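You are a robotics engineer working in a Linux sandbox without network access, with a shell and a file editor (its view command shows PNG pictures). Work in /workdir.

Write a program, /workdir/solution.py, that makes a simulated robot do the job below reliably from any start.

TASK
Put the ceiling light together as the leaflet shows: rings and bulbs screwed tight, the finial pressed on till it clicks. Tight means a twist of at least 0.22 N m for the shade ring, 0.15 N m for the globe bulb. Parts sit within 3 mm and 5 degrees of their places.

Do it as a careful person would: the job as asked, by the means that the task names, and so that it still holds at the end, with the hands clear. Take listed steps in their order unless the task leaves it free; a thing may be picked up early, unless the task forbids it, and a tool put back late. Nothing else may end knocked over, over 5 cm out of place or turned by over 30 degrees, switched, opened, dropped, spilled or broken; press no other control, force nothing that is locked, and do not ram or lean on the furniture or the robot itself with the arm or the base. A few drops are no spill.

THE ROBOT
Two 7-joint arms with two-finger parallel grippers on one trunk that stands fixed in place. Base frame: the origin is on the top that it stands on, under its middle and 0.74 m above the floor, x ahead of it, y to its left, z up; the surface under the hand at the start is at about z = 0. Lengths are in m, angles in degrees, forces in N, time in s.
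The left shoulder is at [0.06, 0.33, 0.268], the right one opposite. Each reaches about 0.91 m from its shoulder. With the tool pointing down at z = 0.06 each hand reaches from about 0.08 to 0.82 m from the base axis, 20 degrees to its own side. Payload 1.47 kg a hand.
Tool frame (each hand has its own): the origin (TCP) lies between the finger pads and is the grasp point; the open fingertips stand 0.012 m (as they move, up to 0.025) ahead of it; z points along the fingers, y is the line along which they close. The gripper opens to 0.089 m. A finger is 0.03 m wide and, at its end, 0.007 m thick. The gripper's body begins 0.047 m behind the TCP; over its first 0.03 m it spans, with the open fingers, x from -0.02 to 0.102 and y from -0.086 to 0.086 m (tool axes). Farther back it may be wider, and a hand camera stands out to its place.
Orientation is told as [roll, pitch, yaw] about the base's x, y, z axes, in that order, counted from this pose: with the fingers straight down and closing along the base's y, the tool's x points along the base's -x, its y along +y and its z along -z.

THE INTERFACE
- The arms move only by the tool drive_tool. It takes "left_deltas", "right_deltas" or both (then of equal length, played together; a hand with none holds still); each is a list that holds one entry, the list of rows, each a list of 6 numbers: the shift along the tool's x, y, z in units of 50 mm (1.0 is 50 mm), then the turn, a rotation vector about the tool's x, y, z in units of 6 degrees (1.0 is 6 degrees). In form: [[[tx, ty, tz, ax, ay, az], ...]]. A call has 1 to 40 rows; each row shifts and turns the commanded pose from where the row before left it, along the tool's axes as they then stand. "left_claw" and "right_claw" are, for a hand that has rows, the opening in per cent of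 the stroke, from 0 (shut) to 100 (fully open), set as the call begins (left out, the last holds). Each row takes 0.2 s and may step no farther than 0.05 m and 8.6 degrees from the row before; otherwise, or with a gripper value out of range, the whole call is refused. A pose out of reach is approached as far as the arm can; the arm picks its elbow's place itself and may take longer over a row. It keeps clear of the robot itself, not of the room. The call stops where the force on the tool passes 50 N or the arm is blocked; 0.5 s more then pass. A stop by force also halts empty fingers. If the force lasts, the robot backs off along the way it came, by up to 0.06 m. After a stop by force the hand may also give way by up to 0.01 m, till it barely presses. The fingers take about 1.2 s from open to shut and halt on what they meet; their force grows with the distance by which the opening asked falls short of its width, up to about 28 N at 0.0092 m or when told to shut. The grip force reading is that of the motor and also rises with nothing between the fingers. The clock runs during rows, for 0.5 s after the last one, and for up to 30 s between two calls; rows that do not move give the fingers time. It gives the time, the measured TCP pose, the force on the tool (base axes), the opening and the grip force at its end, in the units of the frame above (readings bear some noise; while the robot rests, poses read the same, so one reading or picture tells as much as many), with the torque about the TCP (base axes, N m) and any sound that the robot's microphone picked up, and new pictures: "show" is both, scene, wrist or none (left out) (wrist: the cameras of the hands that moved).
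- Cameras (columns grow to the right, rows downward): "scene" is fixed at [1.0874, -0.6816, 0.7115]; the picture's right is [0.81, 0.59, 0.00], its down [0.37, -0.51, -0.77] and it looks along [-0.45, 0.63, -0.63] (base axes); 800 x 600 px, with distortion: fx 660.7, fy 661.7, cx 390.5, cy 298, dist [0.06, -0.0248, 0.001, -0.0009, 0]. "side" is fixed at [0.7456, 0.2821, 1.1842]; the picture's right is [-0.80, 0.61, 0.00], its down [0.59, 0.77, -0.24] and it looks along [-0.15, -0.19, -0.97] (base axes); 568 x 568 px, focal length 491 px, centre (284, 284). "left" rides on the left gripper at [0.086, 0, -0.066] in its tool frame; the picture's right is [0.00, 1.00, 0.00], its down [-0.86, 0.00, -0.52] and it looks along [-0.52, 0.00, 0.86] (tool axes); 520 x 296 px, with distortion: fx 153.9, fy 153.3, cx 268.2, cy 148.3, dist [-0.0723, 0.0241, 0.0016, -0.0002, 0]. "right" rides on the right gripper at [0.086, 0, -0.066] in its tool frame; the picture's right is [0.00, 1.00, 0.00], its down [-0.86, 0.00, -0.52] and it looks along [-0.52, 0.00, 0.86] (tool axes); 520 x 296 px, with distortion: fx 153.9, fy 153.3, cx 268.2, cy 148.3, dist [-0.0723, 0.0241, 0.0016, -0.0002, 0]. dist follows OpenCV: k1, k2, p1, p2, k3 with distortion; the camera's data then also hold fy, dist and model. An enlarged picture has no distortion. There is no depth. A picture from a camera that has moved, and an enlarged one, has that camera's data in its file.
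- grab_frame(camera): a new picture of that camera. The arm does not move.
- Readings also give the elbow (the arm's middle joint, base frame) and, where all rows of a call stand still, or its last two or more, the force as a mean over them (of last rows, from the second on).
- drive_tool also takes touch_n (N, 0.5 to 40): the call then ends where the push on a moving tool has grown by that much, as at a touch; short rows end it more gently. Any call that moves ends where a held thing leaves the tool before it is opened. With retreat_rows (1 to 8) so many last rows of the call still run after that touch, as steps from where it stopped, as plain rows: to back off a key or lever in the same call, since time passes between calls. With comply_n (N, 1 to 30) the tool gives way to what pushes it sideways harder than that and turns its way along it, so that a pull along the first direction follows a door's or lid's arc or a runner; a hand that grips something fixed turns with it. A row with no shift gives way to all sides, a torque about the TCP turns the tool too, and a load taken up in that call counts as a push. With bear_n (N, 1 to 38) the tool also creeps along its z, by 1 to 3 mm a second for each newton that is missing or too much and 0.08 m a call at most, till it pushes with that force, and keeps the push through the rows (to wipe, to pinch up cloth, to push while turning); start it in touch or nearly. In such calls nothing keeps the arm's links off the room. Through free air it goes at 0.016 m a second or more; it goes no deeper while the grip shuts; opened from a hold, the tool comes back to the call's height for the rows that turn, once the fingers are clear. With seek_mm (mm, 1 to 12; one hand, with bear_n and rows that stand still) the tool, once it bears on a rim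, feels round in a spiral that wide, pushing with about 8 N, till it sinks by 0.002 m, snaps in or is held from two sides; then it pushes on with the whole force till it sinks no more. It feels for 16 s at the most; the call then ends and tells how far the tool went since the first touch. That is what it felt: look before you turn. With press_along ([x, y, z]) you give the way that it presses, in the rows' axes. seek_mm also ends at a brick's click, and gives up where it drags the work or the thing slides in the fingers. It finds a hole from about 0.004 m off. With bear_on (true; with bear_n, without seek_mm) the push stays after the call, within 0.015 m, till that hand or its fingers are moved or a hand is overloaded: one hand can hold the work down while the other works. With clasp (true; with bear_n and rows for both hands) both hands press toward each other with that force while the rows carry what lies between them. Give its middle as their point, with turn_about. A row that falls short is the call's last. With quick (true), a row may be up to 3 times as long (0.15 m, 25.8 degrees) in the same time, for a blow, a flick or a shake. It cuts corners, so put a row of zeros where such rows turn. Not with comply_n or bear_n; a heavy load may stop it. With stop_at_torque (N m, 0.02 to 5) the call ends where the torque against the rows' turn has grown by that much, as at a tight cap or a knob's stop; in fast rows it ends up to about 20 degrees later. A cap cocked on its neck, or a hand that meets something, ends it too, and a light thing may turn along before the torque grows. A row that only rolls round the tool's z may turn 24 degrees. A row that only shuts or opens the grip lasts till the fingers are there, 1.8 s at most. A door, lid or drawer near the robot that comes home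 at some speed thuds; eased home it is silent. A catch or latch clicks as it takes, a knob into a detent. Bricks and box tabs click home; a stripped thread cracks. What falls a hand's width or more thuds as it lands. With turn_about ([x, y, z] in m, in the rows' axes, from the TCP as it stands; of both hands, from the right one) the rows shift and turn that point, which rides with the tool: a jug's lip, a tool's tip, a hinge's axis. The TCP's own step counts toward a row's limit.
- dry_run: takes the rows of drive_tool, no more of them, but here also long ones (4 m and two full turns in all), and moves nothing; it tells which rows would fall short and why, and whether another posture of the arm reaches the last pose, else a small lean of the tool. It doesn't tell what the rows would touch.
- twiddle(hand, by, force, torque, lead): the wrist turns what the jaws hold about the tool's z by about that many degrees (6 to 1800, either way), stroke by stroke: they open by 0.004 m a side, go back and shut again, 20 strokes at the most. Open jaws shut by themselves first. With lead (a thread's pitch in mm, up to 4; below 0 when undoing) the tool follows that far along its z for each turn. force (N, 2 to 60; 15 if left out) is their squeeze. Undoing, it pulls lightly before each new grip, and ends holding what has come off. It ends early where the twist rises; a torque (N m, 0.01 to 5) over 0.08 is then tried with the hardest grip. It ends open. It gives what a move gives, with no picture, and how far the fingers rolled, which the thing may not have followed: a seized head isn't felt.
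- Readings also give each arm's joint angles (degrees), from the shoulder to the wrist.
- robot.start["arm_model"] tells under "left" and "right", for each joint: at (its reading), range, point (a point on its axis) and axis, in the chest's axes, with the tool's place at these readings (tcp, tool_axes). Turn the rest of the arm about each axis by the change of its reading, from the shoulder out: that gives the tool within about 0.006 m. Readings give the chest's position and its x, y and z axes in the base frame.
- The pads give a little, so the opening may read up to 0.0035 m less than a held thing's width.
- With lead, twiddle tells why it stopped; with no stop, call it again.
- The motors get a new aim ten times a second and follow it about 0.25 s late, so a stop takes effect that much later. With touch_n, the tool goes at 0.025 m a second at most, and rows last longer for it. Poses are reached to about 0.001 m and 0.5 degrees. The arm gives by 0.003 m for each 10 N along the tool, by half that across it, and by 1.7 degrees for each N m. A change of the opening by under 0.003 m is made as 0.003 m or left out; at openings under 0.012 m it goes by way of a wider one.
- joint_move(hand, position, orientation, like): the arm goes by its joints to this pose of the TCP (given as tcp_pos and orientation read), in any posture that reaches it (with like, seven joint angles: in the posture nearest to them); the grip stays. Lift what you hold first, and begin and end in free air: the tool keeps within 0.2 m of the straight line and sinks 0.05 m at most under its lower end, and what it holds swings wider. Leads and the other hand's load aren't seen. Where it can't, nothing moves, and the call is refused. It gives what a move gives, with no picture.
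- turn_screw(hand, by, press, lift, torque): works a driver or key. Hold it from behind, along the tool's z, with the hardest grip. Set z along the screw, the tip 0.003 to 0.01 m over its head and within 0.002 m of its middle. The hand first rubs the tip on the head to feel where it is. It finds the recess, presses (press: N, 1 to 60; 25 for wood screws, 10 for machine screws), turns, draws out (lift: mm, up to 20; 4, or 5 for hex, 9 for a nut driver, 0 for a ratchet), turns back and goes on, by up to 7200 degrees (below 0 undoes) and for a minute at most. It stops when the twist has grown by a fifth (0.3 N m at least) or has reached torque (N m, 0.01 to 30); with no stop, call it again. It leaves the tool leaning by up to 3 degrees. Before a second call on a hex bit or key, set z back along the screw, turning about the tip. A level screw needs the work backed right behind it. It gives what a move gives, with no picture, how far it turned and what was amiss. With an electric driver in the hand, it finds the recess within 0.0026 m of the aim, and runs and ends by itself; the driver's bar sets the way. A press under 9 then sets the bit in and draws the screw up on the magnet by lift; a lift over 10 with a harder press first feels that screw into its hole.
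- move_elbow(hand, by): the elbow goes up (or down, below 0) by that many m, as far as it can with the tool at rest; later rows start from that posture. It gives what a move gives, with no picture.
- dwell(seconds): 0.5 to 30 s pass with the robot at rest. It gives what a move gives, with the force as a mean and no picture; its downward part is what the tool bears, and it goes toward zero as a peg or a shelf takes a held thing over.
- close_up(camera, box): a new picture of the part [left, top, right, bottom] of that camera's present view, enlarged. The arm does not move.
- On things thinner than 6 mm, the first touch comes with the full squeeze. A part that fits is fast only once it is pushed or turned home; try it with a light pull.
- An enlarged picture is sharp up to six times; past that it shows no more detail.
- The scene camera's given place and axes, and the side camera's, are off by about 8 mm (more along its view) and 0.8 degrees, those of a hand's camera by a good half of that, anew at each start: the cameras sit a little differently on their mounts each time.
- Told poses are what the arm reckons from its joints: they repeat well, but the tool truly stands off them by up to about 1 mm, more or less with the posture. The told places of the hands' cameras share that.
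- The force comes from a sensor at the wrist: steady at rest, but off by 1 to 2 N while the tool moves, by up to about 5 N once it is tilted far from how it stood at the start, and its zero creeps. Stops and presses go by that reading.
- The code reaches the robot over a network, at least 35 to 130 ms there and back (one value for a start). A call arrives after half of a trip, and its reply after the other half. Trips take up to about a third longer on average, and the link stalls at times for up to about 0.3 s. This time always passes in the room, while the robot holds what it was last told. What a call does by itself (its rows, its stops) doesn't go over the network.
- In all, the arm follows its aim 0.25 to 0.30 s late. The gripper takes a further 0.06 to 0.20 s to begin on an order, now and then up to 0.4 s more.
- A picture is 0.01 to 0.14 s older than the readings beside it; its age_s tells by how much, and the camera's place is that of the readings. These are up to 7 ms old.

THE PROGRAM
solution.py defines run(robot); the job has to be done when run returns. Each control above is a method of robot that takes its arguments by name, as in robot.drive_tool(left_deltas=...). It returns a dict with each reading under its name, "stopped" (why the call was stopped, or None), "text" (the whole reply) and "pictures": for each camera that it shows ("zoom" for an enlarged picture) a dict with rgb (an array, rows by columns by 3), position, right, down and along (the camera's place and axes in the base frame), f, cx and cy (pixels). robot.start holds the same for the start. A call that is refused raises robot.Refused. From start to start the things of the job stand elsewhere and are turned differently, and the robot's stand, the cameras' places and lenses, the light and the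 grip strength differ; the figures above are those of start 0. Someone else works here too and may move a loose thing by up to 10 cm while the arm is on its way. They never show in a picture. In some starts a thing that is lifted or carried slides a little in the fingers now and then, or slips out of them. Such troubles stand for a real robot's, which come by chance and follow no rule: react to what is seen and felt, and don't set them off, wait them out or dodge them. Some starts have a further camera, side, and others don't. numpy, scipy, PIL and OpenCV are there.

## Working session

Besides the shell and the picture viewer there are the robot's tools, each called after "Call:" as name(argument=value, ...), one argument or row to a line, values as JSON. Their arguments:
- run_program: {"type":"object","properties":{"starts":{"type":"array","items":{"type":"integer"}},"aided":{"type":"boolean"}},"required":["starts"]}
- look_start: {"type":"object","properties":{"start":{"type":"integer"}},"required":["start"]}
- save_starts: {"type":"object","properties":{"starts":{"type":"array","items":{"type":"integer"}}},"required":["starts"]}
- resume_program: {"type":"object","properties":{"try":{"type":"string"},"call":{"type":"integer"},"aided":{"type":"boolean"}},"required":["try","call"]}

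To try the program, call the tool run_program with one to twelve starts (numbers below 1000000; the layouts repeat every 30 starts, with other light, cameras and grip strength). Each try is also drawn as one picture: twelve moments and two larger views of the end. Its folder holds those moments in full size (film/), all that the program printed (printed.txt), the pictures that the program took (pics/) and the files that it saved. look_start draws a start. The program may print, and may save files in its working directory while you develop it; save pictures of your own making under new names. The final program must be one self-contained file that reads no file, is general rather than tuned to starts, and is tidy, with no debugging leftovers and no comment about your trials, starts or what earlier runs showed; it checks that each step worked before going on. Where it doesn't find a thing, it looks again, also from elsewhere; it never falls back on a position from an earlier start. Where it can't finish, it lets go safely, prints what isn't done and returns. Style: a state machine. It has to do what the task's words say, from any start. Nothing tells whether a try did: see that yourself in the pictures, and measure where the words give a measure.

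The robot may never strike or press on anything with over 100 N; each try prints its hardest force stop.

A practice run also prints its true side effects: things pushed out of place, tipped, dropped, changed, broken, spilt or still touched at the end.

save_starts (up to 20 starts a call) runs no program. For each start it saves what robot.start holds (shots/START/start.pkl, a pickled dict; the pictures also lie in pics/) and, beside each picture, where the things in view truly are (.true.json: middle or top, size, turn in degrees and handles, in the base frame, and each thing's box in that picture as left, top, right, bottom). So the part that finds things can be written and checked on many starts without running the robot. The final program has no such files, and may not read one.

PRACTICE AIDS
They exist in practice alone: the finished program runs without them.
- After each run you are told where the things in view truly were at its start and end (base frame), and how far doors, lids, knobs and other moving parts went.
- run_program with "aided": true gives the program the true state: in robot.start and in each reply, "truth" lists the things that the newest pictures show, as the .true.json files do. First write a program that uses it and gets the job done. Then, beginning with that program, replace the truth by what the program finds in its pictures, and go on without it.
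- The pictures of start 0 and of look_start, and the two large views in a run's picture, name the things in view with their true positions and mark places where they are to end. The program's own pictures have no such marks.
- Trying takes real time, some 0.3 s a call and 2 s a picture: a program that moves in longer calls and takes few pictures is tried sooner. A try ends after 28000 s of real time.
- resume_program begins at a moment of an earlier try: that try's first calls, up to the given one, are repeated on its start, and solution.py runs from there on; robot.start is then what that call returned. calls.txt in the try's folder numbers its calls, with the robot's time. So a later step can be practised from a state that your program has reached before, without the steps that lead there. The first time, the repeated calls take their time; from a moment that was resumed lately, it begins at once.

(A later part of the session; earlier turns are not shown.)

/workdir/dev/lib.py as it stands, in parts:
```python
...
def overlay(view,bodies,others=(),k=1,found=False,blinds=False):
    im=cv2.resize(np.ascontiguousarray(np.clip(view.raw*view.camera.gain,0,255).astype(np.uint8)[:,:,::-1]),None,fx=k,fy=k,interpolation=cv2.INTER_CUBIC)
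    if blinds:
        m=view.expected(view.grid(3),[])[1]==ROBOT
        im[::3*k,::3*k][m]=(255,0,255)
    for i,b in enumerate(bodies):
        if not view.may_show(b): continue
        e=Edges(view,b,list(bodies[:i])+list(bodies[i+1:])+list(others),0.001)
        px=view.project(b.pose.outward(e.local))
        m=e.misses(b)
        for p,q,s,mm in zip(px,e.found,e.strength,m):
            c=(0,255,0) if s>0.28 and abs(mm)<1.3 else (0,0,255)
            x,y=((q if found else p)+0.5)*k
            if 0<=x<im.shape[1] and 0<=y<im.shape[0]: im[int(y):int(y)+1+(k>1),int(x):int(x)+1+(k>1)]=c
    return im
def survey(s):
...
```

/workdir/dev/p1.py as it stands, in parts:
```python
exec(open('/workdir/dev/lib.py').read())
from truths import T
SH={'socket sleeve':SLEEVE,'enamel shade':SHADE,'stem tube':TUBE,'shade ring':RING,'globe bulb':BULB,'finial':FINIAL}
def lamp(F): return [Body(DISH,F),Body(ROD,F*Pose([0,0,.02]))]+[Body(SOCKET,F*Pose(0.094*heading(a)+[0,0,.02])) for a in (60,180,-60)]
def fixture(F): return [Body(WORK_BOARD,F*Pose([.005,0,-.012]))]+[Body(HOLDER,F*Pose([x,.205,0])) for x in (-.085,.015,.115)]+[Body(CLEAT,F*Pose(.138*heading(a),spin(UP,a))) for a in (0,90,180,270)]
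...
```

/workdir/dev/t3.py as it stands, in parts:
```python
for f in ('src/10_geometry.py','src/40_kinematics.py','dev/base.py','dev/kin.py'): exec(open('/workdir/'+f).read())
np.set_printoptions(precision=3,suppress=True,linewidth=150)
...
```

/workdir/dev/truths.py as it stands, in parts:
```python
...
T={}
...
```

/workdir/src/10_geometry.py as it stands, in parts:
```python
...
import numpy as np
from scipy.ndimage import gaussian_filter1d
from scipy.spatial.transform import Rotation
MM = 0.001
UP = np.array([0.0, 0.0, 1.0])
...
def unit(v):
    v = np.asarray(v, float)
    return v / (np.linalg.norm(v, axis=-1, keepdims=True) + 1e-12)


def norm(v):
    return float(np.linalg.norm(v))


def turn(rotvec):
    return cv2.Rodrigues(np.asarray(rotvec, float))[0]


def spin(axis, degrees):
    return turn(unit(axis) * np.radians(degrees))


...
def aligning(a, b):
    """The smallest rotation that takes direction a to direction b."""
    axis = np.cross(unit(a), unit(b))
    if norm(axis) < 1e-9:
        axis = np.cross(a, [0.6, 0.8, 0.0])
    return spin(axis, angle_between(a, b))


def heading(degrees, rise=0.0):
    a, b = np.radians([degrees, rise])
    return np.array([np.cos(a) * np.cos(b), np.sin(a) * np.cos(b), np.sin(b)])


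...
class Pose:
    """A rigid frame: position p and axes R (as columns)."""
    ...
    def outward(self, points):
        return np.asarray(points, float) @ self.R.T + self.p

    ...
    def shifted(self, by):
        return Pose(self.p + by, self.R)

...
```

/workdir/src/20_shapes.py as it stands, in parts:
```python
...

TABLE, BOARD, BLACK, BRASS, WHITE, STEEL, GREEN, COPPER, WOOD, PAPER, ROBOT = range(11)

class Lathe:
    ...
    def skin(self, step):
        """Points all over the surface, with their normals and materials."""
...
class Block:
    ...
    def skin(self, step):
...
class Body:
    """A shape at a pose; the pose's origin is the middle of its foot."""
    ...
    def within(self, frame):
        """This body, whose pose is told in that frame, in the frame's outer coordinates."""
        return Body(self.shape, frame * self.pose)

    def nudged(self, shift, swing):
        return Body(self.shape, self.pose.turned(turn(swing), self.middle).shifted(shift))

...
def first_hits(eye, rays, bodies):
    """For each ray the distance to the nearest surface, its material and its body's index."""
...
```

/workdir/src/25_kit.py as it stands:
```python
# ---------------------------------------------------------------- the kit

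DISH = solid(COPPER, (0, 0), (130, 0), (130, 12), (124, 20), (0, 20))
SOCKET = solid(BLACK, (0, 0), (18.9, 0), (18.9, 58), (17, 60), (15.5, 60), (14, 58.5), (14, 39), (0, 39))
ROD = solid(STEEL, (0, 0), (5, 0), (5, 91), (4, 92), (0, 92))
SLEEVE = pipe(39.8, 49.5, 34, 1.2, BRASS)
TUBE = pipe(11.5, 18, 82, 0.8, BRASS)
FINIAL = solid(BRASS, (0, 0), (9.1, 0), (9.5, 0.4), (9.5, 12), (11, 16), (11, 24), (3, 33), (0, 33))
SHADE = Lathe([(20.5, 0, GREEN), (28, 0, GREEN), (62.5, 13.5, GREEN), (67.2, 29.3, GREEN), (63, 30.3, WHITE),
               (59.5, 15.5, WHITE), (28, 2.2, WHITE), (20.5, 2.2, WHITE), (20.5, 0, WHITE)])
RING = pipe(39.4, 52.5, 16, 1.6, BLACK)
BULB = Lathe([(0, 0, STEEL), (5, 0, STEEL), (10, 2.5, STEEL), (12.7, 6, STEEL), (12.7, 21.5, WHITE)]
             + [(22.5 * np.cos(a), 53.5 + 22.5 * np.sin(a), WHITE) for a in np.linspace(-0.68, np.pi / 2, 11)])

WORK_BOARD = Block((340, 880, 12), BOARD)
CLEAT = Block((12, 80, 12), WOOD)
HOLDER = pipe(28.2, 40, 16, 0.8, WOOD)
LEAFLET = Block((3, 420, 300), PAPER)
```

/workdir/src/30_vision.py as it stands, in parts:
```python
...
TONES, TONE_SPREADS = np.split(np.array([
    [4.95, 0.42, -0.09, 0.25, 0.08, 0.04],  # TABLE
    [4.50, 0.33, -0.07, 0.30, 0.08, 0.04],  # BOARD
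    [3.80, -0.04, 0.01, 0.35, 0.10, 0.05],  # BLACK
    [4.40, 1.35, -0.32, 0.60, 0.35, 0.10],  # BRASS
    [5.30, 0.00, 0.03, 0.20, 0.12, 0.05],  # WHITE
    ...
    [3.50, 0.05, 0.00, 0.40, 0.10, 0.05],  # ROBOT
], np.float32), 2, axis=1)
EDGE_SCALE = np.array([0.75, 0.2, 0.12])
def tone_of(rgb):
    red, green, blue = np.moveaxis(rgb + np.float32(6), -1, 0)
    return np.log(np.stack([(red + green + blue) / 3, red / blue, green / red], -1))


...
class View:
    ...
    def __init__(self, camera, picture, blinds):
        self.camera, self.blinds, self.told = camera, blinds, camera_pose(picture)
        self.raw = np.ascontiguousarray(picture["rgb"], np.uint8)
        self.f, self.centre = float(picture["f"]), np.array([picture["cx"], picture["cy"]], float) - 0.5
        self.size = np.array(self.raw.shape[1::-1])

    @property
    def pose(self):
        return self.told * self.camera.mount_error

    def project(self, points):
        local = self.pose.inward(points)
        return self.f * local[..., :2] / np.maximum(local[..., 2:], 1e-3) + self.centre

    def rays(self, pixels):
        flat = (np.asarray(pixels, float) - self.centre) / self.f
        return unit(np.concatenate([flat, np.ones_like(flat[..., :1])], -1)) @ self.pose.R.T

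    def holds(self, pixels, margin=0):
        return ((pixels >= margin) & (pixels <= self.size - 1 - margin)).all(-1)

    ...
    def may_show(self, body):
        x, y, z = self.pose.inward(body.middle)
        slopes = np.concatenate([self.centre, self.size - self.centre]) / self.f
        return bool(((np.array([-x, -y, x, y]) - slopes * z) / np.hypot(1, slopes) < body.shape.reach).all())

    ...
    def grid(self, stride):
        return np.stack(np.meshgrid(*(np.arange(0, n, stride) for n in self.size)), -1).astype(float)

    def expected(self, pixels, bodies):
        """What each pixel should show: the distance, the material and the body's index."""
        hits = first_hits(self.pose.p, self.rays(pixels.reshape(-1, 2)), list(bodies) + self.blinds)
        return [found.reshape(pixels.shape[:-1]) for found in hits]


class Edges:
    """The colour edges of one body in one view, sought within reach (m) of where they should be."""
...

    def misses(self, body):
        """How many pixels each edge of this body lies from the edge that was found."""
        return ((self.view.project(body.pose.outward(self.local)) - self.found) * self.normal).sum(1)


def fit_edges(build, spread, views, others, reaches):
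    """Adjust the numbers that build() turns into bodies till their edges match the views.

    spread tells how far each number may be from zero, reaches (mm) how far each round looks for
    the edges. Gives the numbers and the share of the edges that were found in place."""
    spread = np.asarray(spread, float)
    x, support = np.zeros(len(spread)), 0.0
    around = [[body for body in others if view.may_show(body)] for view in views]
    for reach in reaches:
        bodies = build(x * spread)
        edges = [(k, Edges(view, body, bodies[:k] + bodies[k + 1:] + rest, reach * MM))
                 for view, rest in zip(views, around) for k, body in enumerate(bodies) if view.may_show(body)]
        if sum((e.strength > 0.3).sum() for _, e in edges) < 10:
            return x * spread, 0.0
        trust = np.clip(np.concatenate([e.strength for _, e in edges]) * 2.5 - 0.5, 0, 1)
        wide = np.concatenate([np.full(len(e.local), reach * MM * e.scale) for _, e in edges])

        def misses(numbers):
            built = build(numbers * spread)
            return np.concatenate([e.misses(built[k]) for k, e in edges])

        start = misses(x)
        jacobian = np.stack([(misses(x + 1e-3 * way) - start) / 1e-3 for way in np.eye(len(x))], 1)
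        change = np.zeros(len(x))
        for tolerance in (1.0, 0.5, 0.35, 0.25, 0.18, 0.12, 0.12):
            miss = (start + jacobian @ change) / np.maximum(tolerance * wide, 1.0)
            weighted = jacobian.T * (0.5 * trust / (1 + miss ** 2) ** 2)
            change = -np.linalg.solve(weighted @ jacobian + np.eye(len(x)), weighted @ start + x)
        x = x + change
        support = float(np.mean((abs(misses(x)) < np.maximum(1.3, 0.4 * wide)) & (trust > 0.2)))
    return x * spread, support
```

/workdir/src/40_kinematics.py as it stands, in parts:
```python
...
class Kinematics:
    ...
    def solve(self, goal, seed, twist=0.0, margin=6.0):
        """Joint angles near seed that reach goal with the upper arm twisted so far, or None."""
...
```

```bash
cd /workdir && python3 - <<'EOF'
s=open('src/30_vision.py').read()
a=s.index("    [4.95,");b=s.index("], np.float32), 2")
s=s[:a]+"""    [4.85, 0.42, -0.09, 0.22, 0.07, 0.03],  # TABLE
    [4.42, 0.33, -0.07, 0.25, 0.07, 0.03],  # BOARD
    [3.46, 0.03, -0.02, 0.45, 0.14, 0.07],  # BLACK
    [4.00, 1.35, -0.33, 0.60, 0.28, 0.09],  # BRASS
    [5.20, 0.02, 0.04, 0.22, 0.11, 0.06],  # WHITE
    [4.40, 0.08, -0.03, 0.38, 0.10, 0.05],  # STEEL
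    [3.80, -0.15, 0.52, 0.40, 0.20, 0.18],  # GREEN
    [4.30, 0.80, -0.34, 0.28, 0.09, 0.04],  # COPPER
    [4.42, 0.59, -0.18, 0.30, 0.10, 0.05],  # WOOD
    [3.60, 0.05, -0.02, 0.40, 0.10, 0.05],  # ROBOT
"""+s[b:]
s=s[:s.index("def fit_edges")]+'''def fit_edges(build, spread, views, others, reaches):
    """Adjust the numbers that build() turns into bodies till their edges match the views.

    spread tells how far each number may be from zero, reaches (mm) how far each round looks for
    the edges. Each view may shift by its slack. Gives the numbers and the share of the edges that
    were found in place."""
    count = len(spread)
    scale = np.concatenate([spread, np.repeat([view.slack for view in views], 3)])
    x, support = np.zeros(len(scale)), 0.0
    around = [[body for body in others if view.may_show(body)] for view in views]
    for reach in np.array(reaches) * MM:
        bodies, edges = build((x * scale)[:count]), []
        for v, (view, shift) in enumerate(zip(views, (x * scale)[count:].reshape(-1, 3))):
            seen = [body.within(Pose(shift)) for body in bodies]
            edges += [(v, k, Edges(view, body, seen[:k] + seen[k + 1:] + around[v], reach))
                      for k, body in enumerate(seen) if view.may_show(body)]
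        if sum((e.strength > 0.3).sum() for _, _, e in edges) < 10:
            return (x * scale)[:count], 0.0
        trust = np.clip(np.concatenate([e.strength for _, _, e in edges]) * 2.5 - 0.5, 0, 1)
        wide = np.concatenate([np.full(len(e.local), reach * e.scale) for _, _, e in edges])
        in_view = np.eye(len(views))[np.concatenate([np.full(len(e.local), v) for v, _, e in edges])]

        def misses(numbers):
            built, shifts = build((numbers * scale)[:count]), (numbers * scale)[count:].reshape(-1, 3)
            return np.concatenate([e.misses(built[k].pose.shifted(shifts[v])) for v, k, e in edges])

        start = misses(x)
        ways = block_diag(np.eye(count), np.tile(np.eye(3), len(views)))
        slopes = np.stack([(misses(x + 1e-3 * way) - start) / 1e-3 for way in ways], 1)
        per_view = in_view[:, :, None] * slopes[:, None, count:]
        jacobian = np.hstack([slopes[:, :count], per_view.reshape(len(start), -1)])
        change = np.zeros(len(x))
        for tolerance in (1.0, 0.5, 0.35, 0.25, 0.18, 0.12, 0.12):
            miss = (start + jacobian @ change) / np.maximum(tolerance * wide, 1.0)
            weighted = jacobian.T * (0.5 * trust / (1 + miss ** 2) ** 2)
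            change = -np.linalg.solve(weighted @ jacobian + np.eye(len(x)), weighted @ start + x)
        x = x + change
        support = float(np.mean((abs(misses(x)) < np.maximum(1.3, 0.4 * wide)) & (trust > 0.2)))
    return (x * scale)[:count], support


def refine(body, views, others, reaches=(8, 4, 2, 1), shift=0.006, swing=0.25):
    """The body moved to where the views show it, and the share of its edges that they show there."""
    def build(x):
        return [body.nudged(x[:3], body.pose.R[:, :2] @ x[3:])]

    views = [view for view in views if view.may_show(body)]
    x, support = fit_edges(build, [*np.broadcast_to(shift, 3), swing, swing], views, others, reaches)
    return build(x)[0], support


class Clues:
    """Where a view shows each material, leaving out what the known bodies account for."""

    STRIDE = 3

    def __init__(self, view, known):
        self.view = view
        self.depth, self.known, _ = view.expected(view.grid(self.STRIDE), [b for b in known if view.may_show(b)])

    def lookup(self, points, materials):
        """Whether each point can be judged in this view, and how much it looks like its material."""
        pixels = self.view.project(points)
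        x, y = np.moveaxis(np.clip(pixels + 0.5, 0, self.view.size - 1).astype(int), -1, 0)
        cell = y // self.STRIDE, x // self.STRIDE
        in_front = self.depth[cell] > np.linalg.norm(points - self.view.pose.p, axis=-1) - 0.012
        telling = self.view.holds(pixels) & in_front & (self.known[cell] != materials) & (self.known[cell] != ROBOT)
        return telling, self.view.likeness[materials, y, x]


def colour_match(body, shifts, clues, samples=24):
    """For each shift of the body, how much of its surface shows in the right colours (0 to 1)."""
    points, normals, materials = body.shape.skin(body.shape.reach / 10)
    points, normals = body.pose.outward(points), normals @ body.pose.R.T
    shares = []
    for material in np.unique(materials):
        chosen = np.flatnonzero((materials == material) & (normals[:, 2] > -0.3))
        chosen = chosen[(np.arange(1, samples + 1) * 0.618 % 1 * len(chosen)).astype(int)]
        right, total = np.zeros(len(shifts)), np.full(len(shifts), 0.01 * samples)
        for clue in clues:
            facing = np.maximum(unit(clue.view.pose.p - body.middle - shifts) @ normals[chosen].T, 0)
            telling, likeness = clue.lookup(shifts[:, None] + points[chosen], material)
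            right += (facing * telling * likeness).sum(1)
            total += (facing * telling).sum(1)
        shares.append(right / total)
    return np.mean(shares, axis=0)


def resting_places(low, high, step, known):
    """A grid of points on whatever lies uppermost between two corners."""
    places = np.stack(np.meshgrid(*(np.arange(a, b, step) for a, b in zip(low, high)), 0.0), -1).reshape(-1, 3)
    eye = places.mean(0) + 30 * UP
    rays = unit(places - eye)
    places[:, 2] = np.maximum(eye[2] + first_hits(eye, rays, known)[0] * rays[:, 2], 0)
    return places


def likely_spots(postures, places, clues, least=0.35):
    """Yields, best first, spots where the colours suit a body: each as its guesses, best first."""
    rough = np.max([colour_match(body, places, clues, 5) for body in postures[:2]], axis=0)
    places = places[np.argsort(-rough)[:min(2500, (rough > 0.12).sum())]]
    if not len(places):
        return
    scores = np.stack([colour_match(body, places, clues) for body in postures])
    while scores.max() > least:
        best = places[scores.max(0).argmax()]
        apart = np.linalg.norm((places - best)[:, :2], axis=1) / postures[0].shape.reach
        near = scores * (apart < 0.4)
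        yield [postures[k].within(Pose(places[near[k].argmax()])) for k in np.argsort(-near.max(1))]
        scores[:, apart < 0.7] = 0


'''
s=s.replace('''    def misses(self, body):
        """How many pixels each edge of this body lies from the edge that was found."""
        return ((self.view.project(body.pose.outward(self.local))''','''    def misses(self, pose):
        """With the body at this pose, how many pixels each edge lies from the edge that was found."""
        return ((self.view.project(pose.outward(self.local))''')
s=s.replace('''        self.size = np.array(self.raw.shape[1::-1])

    @property
''','''        self.size = np.array(self.raw.shape[1::-1])
        self.slack = 0.001

    @functools.cached_property
    def likeness(self):
        """For each material, how likely it is that a pixel shows it."""
        tone = tone_of(cv2.GaussianBlur(self.raw, (3, 3), 0.7) * self.camera.gain)
        odds = np.stack([(1 + (((tone - middle) / spread) ** 2).sum(-1) / 9) ** -6 / spread.prod()
                         for middle, spread in zip(TONES[:ROBOT], TONE_SPREADS)])
        return odds / odds.sum(0)

    @property
''')
open('src/30_vision.py','w').write(s)
s=open('src/10_geometry.py').read().replace("from scipy.ndimage","from scipy.linalg import block_diag\nfrom scipy.ndimage");open('src/10_geometry.py','w').write(s)
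s=open('src/20_shapes.py').read().replace("PAPER, ROBOT = range(11)","ROBOT = range(10)");open('src/20_shapes.py','w').write(s)
s=open('src/25_kit.py').read().replace("PAPER","WHITE").replace("(12, 80, 12)","(12, 80, 14)");open('src/25_kit.py','w').write(s)
s=open('dev/lib.py').read().replace("e.misses(b)","e.misses(b.pose)");open('dev/lib.py','w').write(s)
EOF
cat > dev/p3.py <<'EOF'
exec(open('/workdir/dev/p1.py').read().split('out={}')[0])
def postures(shape,tilts):
    out=[]
    for tilt,hs in tilts:
        for a in hs:
            b=Body(shape,Pose(R=aligning(UP,heading(a,90-tilt))))
            low=b.pose.outward(shape.skin(0.003)[0])[:,2].min()
            out.append(b.within(Pose([-b.middle[0],-b.middle[1],-low])))
    return out
K=[('enamel shade',3,[(0,[0])],1),('globe bulb',3,[(0,[0]),(78,range(0,360,30))],3),('socket sleeve',3,[(0,[0]),(90,range(0,180,30))],3),('shade ring',3,[(0,[0])],1),('stem tube',1,[(0,[0]),(90,range(0,180,20))],2),('finial',1,[(0,[0]),(93,range(0,360,45))],9)]
P=pickle.load(open('tmp/p1.pkl','rb'))
for s in (1,2,5,8,9,10,11,14):
    cams,vs=survey(s);c=P[s]['c'];fx=fixture(Pose(c))
    for n in cams: cams[n].gain=P[s]['gain'][n]
    def build(x):
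        for i,cam in enumerate(cams.values()): cam.mount_error=Pose(x[6*i:6*i+3]*MM,turn(np.radians(x[6*i+3:6*i+6])))
        return lamp(Pose(c+[x[18]*MM+.004,x[19]*MM-.003,0],spin(UP,x[20]+3)))
    x,sup=fit_edges(build,[4,4,7,.5,.5,.5]*2+[6,6,12,.6,.6,.6]+[10,10,5],[vs[i] for i in (3,6,9,11,14)],fx,[25,15,10,6,4,2,1,1])
    print('==',s,x[18:]+[4,-3,3],round(sup,2))
    known=build(x)+fx
    V=[vs[i] for i in (0,1,2,3,4,6,7,11,12)]
    for name,n,tl,ng in K:
        t0=time.time();sh=SH[name];ps=postures(sh,tl)
        cl=[Clues(v,known) for v in V];pl=resting_places((.22,-.65),(.78,.65),max(.005,sh.radius/6),known)
        res=[]
        for k,gs in zip(range(n+2),likely_spots(ps,pl,cl,.3)):
            if k==0: t1=time.time()
            s0=colour_match(gs[0],np.zeros((1,3)),cl)[0]
            b,su=max((refine(g,V,known) for g in gs[:ng]),key=lambda r:r[1])
            tt=min([t for t in T[s] if t['name']==name],key=lambda t:norm(b.middle-t['centre']));e=norm(b.middle-tt['centre'])*1000
            res.append(f"{s0:.2f}/{su:.2f}/{colour_match(b,np.zeros((1,3)),cl,60)[0]:.2f}:"+(f"{e:.1f},{min(b.tilt,180-b.tilt if sh is RING else 999)-tt['tilt']:.0f}" if e<8 else 'FALSE'))
            if su>.55: known=known+[b]
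        print(f'  {name[-6:]} {t1-t0:.1f}+{time.time()-t1:.1f}s','  '.join(res))
EOF
python3 dev/p3.py
```

```text
== 1 [0.11 0.74 0.08] 0.91
   shade 0.8+0.2s 0.70/0.77/0.78:1.2,1  0.68/0.77/0.70:0.3,0  0.55/0.88/0.74:0.9,-0  0.52/0.00/0.33:FALSE  0.52/0.05/0.48:FALSE
  e bulb 2.1+0.4s 0.78/0.10/0.63:FALSE  0.77/0.12/0.59:FALSE  0.76/0.13/0.65:FALSE  0.75/0.00/0.40:FALSE  0.74/0.27/0.61:FALSE
  sleeve 0.6+0.7s 0.80/0.84/0.68:1.2,0  0.80/0.87/0.71:0.5,0  0.79/0.83/0.72:0.7,0  0.59/0.75/0.69:1.1,100  0.56/0.15/0.35:FALSE
  e ring 0.3+0.2s 0.60/0.58/0.48:1.0,0  0.60/0.73/0.62:1.3,-0  0.50/0.59/0.46:0.8,0  0.44/0.73/0.61:0.9,-0  0.40/0.00/0.26:FALSE
  m tube 0.6+0.3s 0.86/0.96/0.83:0.3,0  0.44/0.35/0.24:FALSE  0.39/0.24/0.38:FALSE
  finial 0.6+0.7s 0.66/0.88/0.58:2.5,1  0.66/0.67/0.38:FALSE  0.62/0.61/0.45:FALSE
== 2 [-0.23  0.35  0.  ] 0.89
   shade 0.8+0.2s 0.73/0.81/0.73:1.2,0  0.72/0.87/0.82:0.5,0  0.65/0.77/0.72:1.4,0  0.47/0.00/0.46:FALSE  0.45/0.00/0.43:FALSE
  e bulb 2.2+0.7s 0.75/0.77/0.74:2.1,5  0.71/0.16/0.67:FALSE  0.71/0.80/0.65:0.7,-1  0.70/0.20/0.69:FALSE  0.69/0.09/0.45:FALSE
  sleeve 0.7+0.8s 0.86/0.89/0.75:0.3,0  0.81/0.86/0.74:1.9,0  0.76/0.83/0.66:0.9,0  0.59/0.33/0.65:FALSE  0.58/0.28/0.58:FALSE
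  e ring 0.3+0.2s 0.65/0.85/0.60:0.8,0  0.63/0.83/0.59:0.5,1  0.62/0.74/0.55:1.1,1  0.46/0.18/0.31:FALSE  0.38/0.24/0.47:7.7,27
  m tube 0.6+0.3s 0.87/0.97/0.78:0.6,0  0.47/0.13/0.45:FALSE  0.46/0.18/0.28:FALSE
  finial 0.5+0.8s 0.74/0.80/0.53:FALSE  0.71/0.77/0.63:1.0,4  0.64/0.48/0.45:FALSE
== 5 [ 0.59 -0.34  0.29] 0.9
   shade 0.8+0.2s 0.74/0.90/0.76:1.9,0  0.62/0.73/0.69:1.4,0  0.60/0.80/0.71:1.3,0  0.46/0.00/0.44:FALSE  0.46/0.00/0.44:FALSE
  e bulb 2.1+0.4s 0.76/0.22/0.57:FALSE  0.74/0.15/0.73:FALSE  0.72/0.19/0.57:FALSE  0.71/0.00/0.68:FALSE  0.71/0.10/0.55:FALSE
  sleeve 0.6+0.8s 0.78/0.83/0.75:1.0,0  0.76/0.86/0.68:1.1,0  0.71/0.78/0.64:2.2,0  0.58/0.36/0.67:FALSE  0.57/0.05/0.45:FALSE
  e ring 0.3+0.2s 0.61/0.75/0.56:1.6,1  0.58/0.86/0.52:0.5,1  0.52/0.67/0.50:1.5,1  0.37/0.06/0.39:FALSE  0.34/0.88/0.51:1.1,1
  m tube 0.5+0.3s 0.87/0.98/0.76:1.0,0  0.49/0.25/0.41:FALSE  0.46/0.17/0.33:FALSE
  finial 0.5+1.0s 0.72/0.46/0.61:FALSE  0.62/0.62/0.66:1.6,10  0.62/0.37/0.38:FALSE
== 8 [-0.06 -0.4   0.08] 0.91
   shade 0.8+0.3s 0.74/0.80/0.70:0.6,1  0.61/0.78/0.71:0.9,0  0.45/0.66/0.71:1.4,-1  0.41/0.02/0.40:FALSE  0.40/0.05/0.35:FALSE
  e bulb 2.1+0.5s 0.76/0.23/0.62:FALSE  0.75/0.23/0.70:FALSE  0.74/0.22/0.68:FALSE  0.74/0.22/0.67:FALSE  0.72/0.23/0.65:FALSE
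  sleeve 0.7+0.7s 0.82/0.88/0.72:0.7,0  0.77/0.85/0.69:0.9,1  0.71/0.46/0.62:1.9,91  0.64/0.64/0.66:2.5,3  0.63/0.57/0.68:FALSE
  e ring 0.3+0.2s 0.56/0.66/0.53:0.8,0  0.50/0.75/0.47:0.4,0  0.43/0.74/0.37:0.9,0  0.35/0.04/0.34:FALSE
  m tube 0.6+0.3s 0.86/0.95/0.84:1.0,0  0.47/0.06/0.51:FALSE  0.44/0.22/0.24:FALSE
  finial 0.5+0.4s 0.77/0.56/0.68:FALSE  0.57/0.69/0.19:FALSE  0.57/1.00/0.40:FALSE
== 9 [-0.32 -0.75  0.16] 0.9
   shade 0.7+0.2s 0.65/0.71/0.73:1.7,1  0.57/0.81/0.65:2.8,1  0.48/0.66/0.69:2.0,-1  0.45/0.02/0.42:FALSE  0.41/0.00/0.36:FALSE
  e bulb 2.1+0.6s 0.76/0.12/0.67:FALSE  0.75/0.21/0.67:FALSE  0.73/0.29/0.49:FALSE  0.71/0.41/0.53:FALSE  0.69/0.86/0.70:1.2,1
  sleeve 0.7+0.7s 0.79/0.74/0.72:1.1,1  0.78/0.40/0.73:2.6,80  0.77/0.87/0.65:1.4,1  0.65/0.43/0.66:FALSE  0.63/0.36/0.64:7.0,83
  e ring 0.3+0.2s 0.56/0.65/0.52:3.5,11  0.49/0.57/0.42:2.4,-3  0.47/0.67/0.40:1.7,3  0.37/0.04/0.30:FALSE  0.30/0.00/0.11:FALSE
  m tube 0.8+0.3s 0.78/0.93/0.79:1.2,1  0.72/0.23/0.58:FALSE  0.69/0.17/0.58:FALSE
  finial 0.6+1.1s 0.86/0.44/0.78:FALSE  0.86/0.39/0.79:FALSE  0.81/0.37/0.84:FALSE
== 10 [-0.06 -0.05 -0.12] 0.9
   shade 0.7+0.3s 0.71/0.78/0.73:0.8,0  0.68/0.77/0.67:1.7,1  0.65/0.73/0.67:2.2,1  0.41/0.03/0.40:FALSE  0.41/0.05/0.31:FALSE
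  e bulb 2.0+0.4s 0.80/0.25/0.66:FALSE  0.76/0.08/0.62:FALSE  0.76/0.13/0.54:FALSE  0.73/0.36/0.65:FALSE  0.71/0.00/0.69:FALSE
  sleeve 0.7+0.8s 0.77/0.90/0.73:1.0,1  0.75/0.71/0.63:2.7,1  0.75/0.48/0.73:1.0,81  0.63/0.07/0.61:FALSE  0.61/0.50/0.72:4.0,6
  e ring 0.3+0.2s 0.54/0.63/0.52:1.2,0  0.53/0.47/0.53:3.8,9  0.49/0.57/0.51:3.1,2  0.36/0.08/0.31:FALSE  0.34/0.08/0.32:FALSE
  m tube 0.8+0.3s 0.88/0.97/0.84:0.8,1  0.73/0.18/0.53:FALSE  0.69/0.25/0.47:FALSE
  finial 0.6+1.1s 0.88/0.46/0.81:FALSE  0.87/0.36/0.84:FALSE  0.87/0.41/0.82:FALSE
== 11 [ 0.36  0.46 -0.16] 0.9
   shade 0.8+0.3s 0.81/0.82/0.77:1.1,1  0.55/0.76/0.69:1.4,1  0.54/0.77/0.74:0.7,-1  0.46/0.01/0.42:FALSE  0.46/0.06/0.44:FALSE
  e bulb 2.1+0.5s 0.80/0.22/0.58:FALSE  0.79/0.34/0.67:FALSE  0.74/0.12/0.63:FALSE  0.72/0.21/0.67:FALSE  0.71/0.26/0.67:FALSE
  sleeve 0.6+0.7s 0.84/0.74/0.74:1.0,2  0.81/0.63/0.77:1.2,97  0.79/0.85/0.77:0.9,0  0.64/0.53/0.69:FALSE  0.62/0.56/0.72:7.2,6
  e ring 0.3+0.2s 0.58/0.50/0.55:3.0,2  0.52/0.76/0.58:1.0,0  0.50/0.70/0.52:1.0,0  0.35/0.75/0.53:1.4,1  0.35/0.07/0.34:FALSE
  m tube 0.7+0.3s 0.82/0.96/0.81:0.3,0  0.57/0.16/0.22:FALSE  0.56/0.28/0.46:FALSE
  finial 0.6+0.6s 0.82/0.00/0.75:FALSE  0.77/0.50/0.42:FALSE  0.65/0.52/0.21:FALSE
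== 14 [-0.2   0.73 -0.  ] 0.9
   shade 0.8+0.3s 0.69/0.75/0.74:1.3,1  0.67/0.77/0.73:0.4,1  0.66/0.73/0.65:0.5,1  0.47/0.15/0.43:FALSE  0.44/0.03/0.43:FALSE
  e bulb 2.2+0.4s 0.78/0.25/0.62:FALSE  0.76/0.29/0.69:FALSE  0.75/0.26/0.70:FALSE  0.72/0.21/0.63:FALSE  0.71/0.10/0.63:FALSE
  sleeve 0.7+0.8s 0.80/0.75/0.83:1.7,8  0.78/0.69/0.80:2.1,8  0.74/0.83/0.71:0.8,0  0.69/0.35/0.66:FALSE  0.66/0.24/0.69:FALSE
  e ring 0.3+0.2s 0.56/0.36/0.50:2.8,17  0.53/0.60/0.55:3.3,1  0.46/0.73/0.52:1.2,0  0.36/0.04/0.32:FALSE  0.36/0.56/0.53:1.1,0
  m tube 0.7+0.3s 0.85/0.99/0.85:0.7,0  0.48/0.07/0.24:FALSE  0.47/0.52/0.40:FALSE
  finial 0.5+0.5s 0.75/0.40/0.40:FALSE  0.74/0.82/0.45:FALSE  0.72/0.50/0.47:FALSE
```

```bash
cd /workdir && ls && wc -l src/* dev/*.py && cat src/10_geometry.py src/20_shapes.py
```

```text
dev
pics
runs
shots
solution.py
src
start0
t1.py
tmp
  102 src/10_geometry.py
  162 src/20_shapes.py
   20 src/25_kit.py
  259 src/30_vision.py
   72 src/40_kinematics.py
   79 dev/base.py
   24 dev/e1.py
   35 dev/e2.py
   37 dev/e3.py
   27 dev/e4.py
   37 dev/e5.py
   37 dev/e6.py
   44 dev/e7.py
   32 dev/e8.py
   19 dev/e9.py
   23 dev/g1.py
   41 dev/g2.py
   24 dev/g3.py
   24 dev/g4.py
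   33 dev/g5.py
    9 dev/kin.py
   34 dev/lib.py
   15 dev/mont.py
   51 dev/p1.py
   16 dev/p2.py
   33 dev/p3.py
   13 dev/t2.py
    9 dev/t3.py
   14 dev/truths.py
   17 dev/vis.py
 1342 total
import functools
import itertools

import cv2
import numpy as np
from scipy.linalg import block_diag
from scipy.ndimage import gaussian_filter1d
from scipy.spatial.transform import Rotation

MM = 0.001
UP = np.array([0.0, 0.0, 1.0])


# ---------------------------------------------------------------- geometry

def unit(v):
    v = np.asarray(v, float)
    return v / (np.linalg.norm(v, axis=-1, keepdims=True) + 1e-12)


def norm(v):
    return float(np.linalg.norm(v))


def turn(rotvec):
    return cv2.Rodrigues(np.asarray(rotvec, float))[0]


def spin(axis, degrees):
    return turn(unit(axis) * np.radians(degrees))


def rotvec_of(matrix):
    return Rotation.from_matrix(matrix).as_rotvec()


def angle_between(a, b):
    return float(np.degrees(np.arccos(np.clip(unit(a) @ unit(b), -1, 1))))


def aligning(a, b):
    """The smallest rotation that takes direction a to direction b."""
    axis = np.cross(unit(a), unit(b))
    if norm(axis) < 1e-9:
        axis = np.cross(a, [0.6, 0.8, 0.0])
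    return spin(axis, angle_between(a, b))


def heading(degrees, rise=0.0):
    a, b = np.radians([degrees, rise])
    return np.array([np.cos(a) * np.cos(b), np.sin(a) * np.cos(b), np.sin(b)])


def circle(radius, step):
    """Angles of points that lie about one step apart on a circle."""
    count = max(8, int(2 * np.pi * radius / step))
    return np.arange(count) * (2 * np.pi / count)


def cylindrical(radius, angles, height):
    return np.stack(np.broadcast_arrays(radius * np.cos(angles), radius * np.sin(angles), height), -1)


class Pose:
    """A rigid frame: position p and axes R (as columns)."""

    def __init__(self, p=(0, 0, 0), R=np.eye(3)):
        self.p, self.R = np.array(p, float), np.array(R, float)

    def __mul__(self, other):
        return Pose(self.p + self.R @ other.p, self.R @ other.R)

    def inverse(self):
        return Pose(-self.R.T @ self.p, self.R.T)

    def outward(self, points):
        return np.asarray(points, float) @ self.R.T + self.p

    def inward(self, points):
        return (np.asarray(points, float) - self.p) @ self.R

    def shifted(self, by):
        return Pose(self.p + by, self.R)

    def at_height(self, z):
        return Pose([self.p[0], self.p[1], z], self.R)

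    def turned(self, rotation, about):
        return Pose(about + rotation @ (self.p - about), rotation @ self.R)

    def toward(self, other, share):
        swing = rotvec_of(self.R.T @ other.R)
        return Pose(self.p + share * (other.p - self.p), self.R @ turn(share * swing))

    def degrees_to(self, other):
        return float(np.degrees(norm(rotvec_of(self.R.T @ other.R))))

    @property
    def axis(self):
        return self.R[:, 2]


# ---------------------------------------------------------------- shapes

TABLE, BOARD, BLACK, BRASS, WHITE, STEEL, GREEN, COPPER, WOOD, ROBOT = range(10)


class Lathe:
    """A shape of revolution: rows of radius (mm), height (mm) and the material up to the next row.

    The outline runs outward along the foot, up the outside and back inward."""

    def __init__(self, outline):
        rows = np.array(outline, float)
        self.r, self.h = rows[:, 0] * MM, rows[:, 1] * MM
        self.material = rows[:-1, 2].astype(int)
        self.dr, self.dh = np.diff(self.r), np.diff(self.h)
        self.radius, self.height = self.r.max(), self.h.max()
        self.reach = np.hypot(self.r, self.h - self.height / 2).max()

    def contour(self, eye, step):
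        """Points and tangents of the edges that an eye may see."""
        off_axis, bearing = np.hypot(eye[0], eye[1]) + 1e-9, np.arctan2(eye[1], eye[0])
        level = self.dh * self.r[:-1] + self.dr * (eye[2] - self.h[:-1])
        points, tangents = [], []
        for k, (r, h, dr, dh) in enumerate(zip(self.r, self.h, self.dr, self.dh)):
            if r > 0:
                a = circle(r, step)
                before, after = (self.dh[j] * off_axis * np.cos(a) > level[j] for j in (k - 1, k))
                a = bearing + a[(before != after) | (after & (self.material[k] != self.material[k - 1]))]
                points.append(cylindrical(r, a, h))
                tangents.append(cylindrical(1.0, a + np.pi / 2, 0.0))
            if abs(level[k]) < abs(dh) * off_axis:
                count = int(np.hypot(dr, dh) / step + 0.5)
                share = (np.arange(count) + 0.5) / max(count, 1)
                for a in bearing + np.array([-1, 1]) * np.arccos(level[k] / (dh * off_axis)):
                    points.append(cylindrical(r + share * dr, a, h + share * dh))
                    tangents.append(unit(cylindrical(dr, np.full(count, a), dh)))
        return np.concatenate(points), np.concatenate(tangents)

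    def cast(self, eye, rays):
        """Distance to the first surface along each ray, and its material."""
        r, h, dr = self.r[:-1], self.h[:-1], self.dr
        dh = np.where(self.dh == 0, 1e-5, self.dh)
        x, y, z = rays[:, :1], rays[:, 1:2], rays[:, 2:]
        k = dh * r + dr * (eye[2] - h)
        a = dh ** 2 * (x * x + y * y) - (dr * z) ** 2
        b = dh ** 2 * (x * eye[0] + y * eye[1]) - k * dr * z
        c = dh ** 2 * (eye[0] ** 2 + eye[1] ** 2) - k * k
        with np.errstate(all="ignore"):
            root = np.sqrt(b * b - a * c)
            t = np.stack([(-b - root) / a, (-b + root) / a])
            share = (eye[2] + t * z - h) / dh
            t = np.where((share >= 0) & (share <= 1) & (t > 0), t, np.inf).min(0)
        return t.min(1), self.material[t.argmin(1)]

    @functools.cache
    def skin(self, step):
        """Points all over the surface, with their normals and materials."""
        points, normals, materials = [], [], []
        for r, h, dr, dh, material in zip(self.r, self.h, self.dr, self.dh, self.material):
            count = int(np.hypot(dr, dh) / step + 0.8)
            for share in np.arange(count) / max(count, 1):
                a = circle(r + share * dr, step)
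                points.append(cylindrical(r + share * dr, a, h + share * dh))
                normals.append(unit(cylindrical(dh, a, -dr)))
                materials.append(np.full(len(a), material))
        return np.concatenate(points), np.concatenate(normals), np.concatenate(materials)


class Block:
    """A box of one material; its size is in mm."""

    def __init__(self, size, material):
        self.half, self.material = np.array(size, float) * MM / 2, material
        self.height, self.reach = 2 * self.half[2], norm(self.half)

    def _ticks(self, axis, step):
        return np.linspace(-1, 1, int(2 * self.half[axis] / step) + 2)

    def contour(self, eye, step):
        eye = eye - self.half * UP
        points, tangents = [], []
        for axis, first, second in itertools.product(range(3), (-1, 1), (-1, 1)):
            corner, way = np.roll([0, first, second], axis), np.eye(3)[axis]
            if (corner * eye > self.half).sum() == 1:
                ticks = self._ticks(axis, step)[1:-1, None]
                points.append((corner + ticks * way + UP) * self.half)
                tangents.append(np.ones_like(ticks) * way)
        return np.concatenate(points), np.concatenate(tangents)

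    def cast(self, eye, rays):
        eye = eye - self.half * UP
        with np.errstate(all="ignore"):
            t = np.stack([(-self.half - eye) / rays, (self.half - eye) / rays])
        enter, leave = t.min(0).max(1), t.max(0).min(1)
        return np.where((enter < leave) & (enter > 0), enter, np.inf), self.material

    @functools.cache
    def skin(self, step):
        points, normals = [], []
        for axis, side in itertools.product(range(3), (-1, 1)):
            face = np.array(list(itertools.product(
                *([side] if k == axis else self._ticks(k, step) for k in range(3)))))
            points.append((face + UP) * self.half)
            normals.append(np.tile(side * np.eye(3)[axis], (len(face), 1)))
        points = np.concatenate(points)
        return points, np.concatenate(normals), np.full(len(points), self.material)


class Body:
    """A shape at a pose; the pose's origin is the middle of its foot."""

    def __init__(self, shape, pose):
        self.shape, self.pose = shape, pose
        self.middle = self.point(shape.height / 2)

    def point(self, height):
        return self.pose.p + height * self.pose.axis

    @property
    def tilt(self):
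        return angle_between(self.pose.axis, UP)

    def within(self, frame):
        """This body, whose pose is told in that frame, in the frame's outer coordinates."""
        return Body(self.shape, frame * self.pose)

    def nudged(self, shift, swing):
        return Body(self.shape, self.pose.turned(turn(swing), self.middle).shifted(shift))

    def cast(self, eye, rays):
        """Which rays pass near, and for those the distance to the surface and its material."""
        way = self.middle - eye
        near = np.flatnonzero(way @ way - np.maximum(rays @ way, 0) ** 2 < self.shape.reach ** 2)
        if not len(near):
            return near, np.empty(0), TABLE
        return (near, *self.shape.cast(self.pose.inward(eye), rays[near] @ self.pose.R))


def first_hits(eye, rays, bodies):
    """For each ray the distance to the nearest surface, its material and its body's index."""
    distance = np.full(len(rays), np.inf)
    material, owner = np.full(len(rays), TABLE), np.full(len(rays), -1)
    for index, body in enumerate(bodies):
        near, far, kind = body.cast(eye, rays)
        if len(near):
            front = far < distance[near]
            hit = near[front]
            distance[hit], material[hit], owner[hit] = far[front], np.broadcast_to(kind, far.shape)[front], index
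    return distance, material, owner


def solid(material, *outline):
    return Lathe([(r, h, material) for r, h in outline])


def pipe(bore, outside, height, bevel, material):
    inner, outer = bore / 2, outside / 2
    return solid(material, (inner + bevel, 0), (outer - 0.4, 0), (outer, 0.4), (outer, height - 0.4),
                 (outer - 0.4, height), (inner + bevel, height), (inner, height - bevel), (inner, bevel),
                 (inner + bevel, 0))
```

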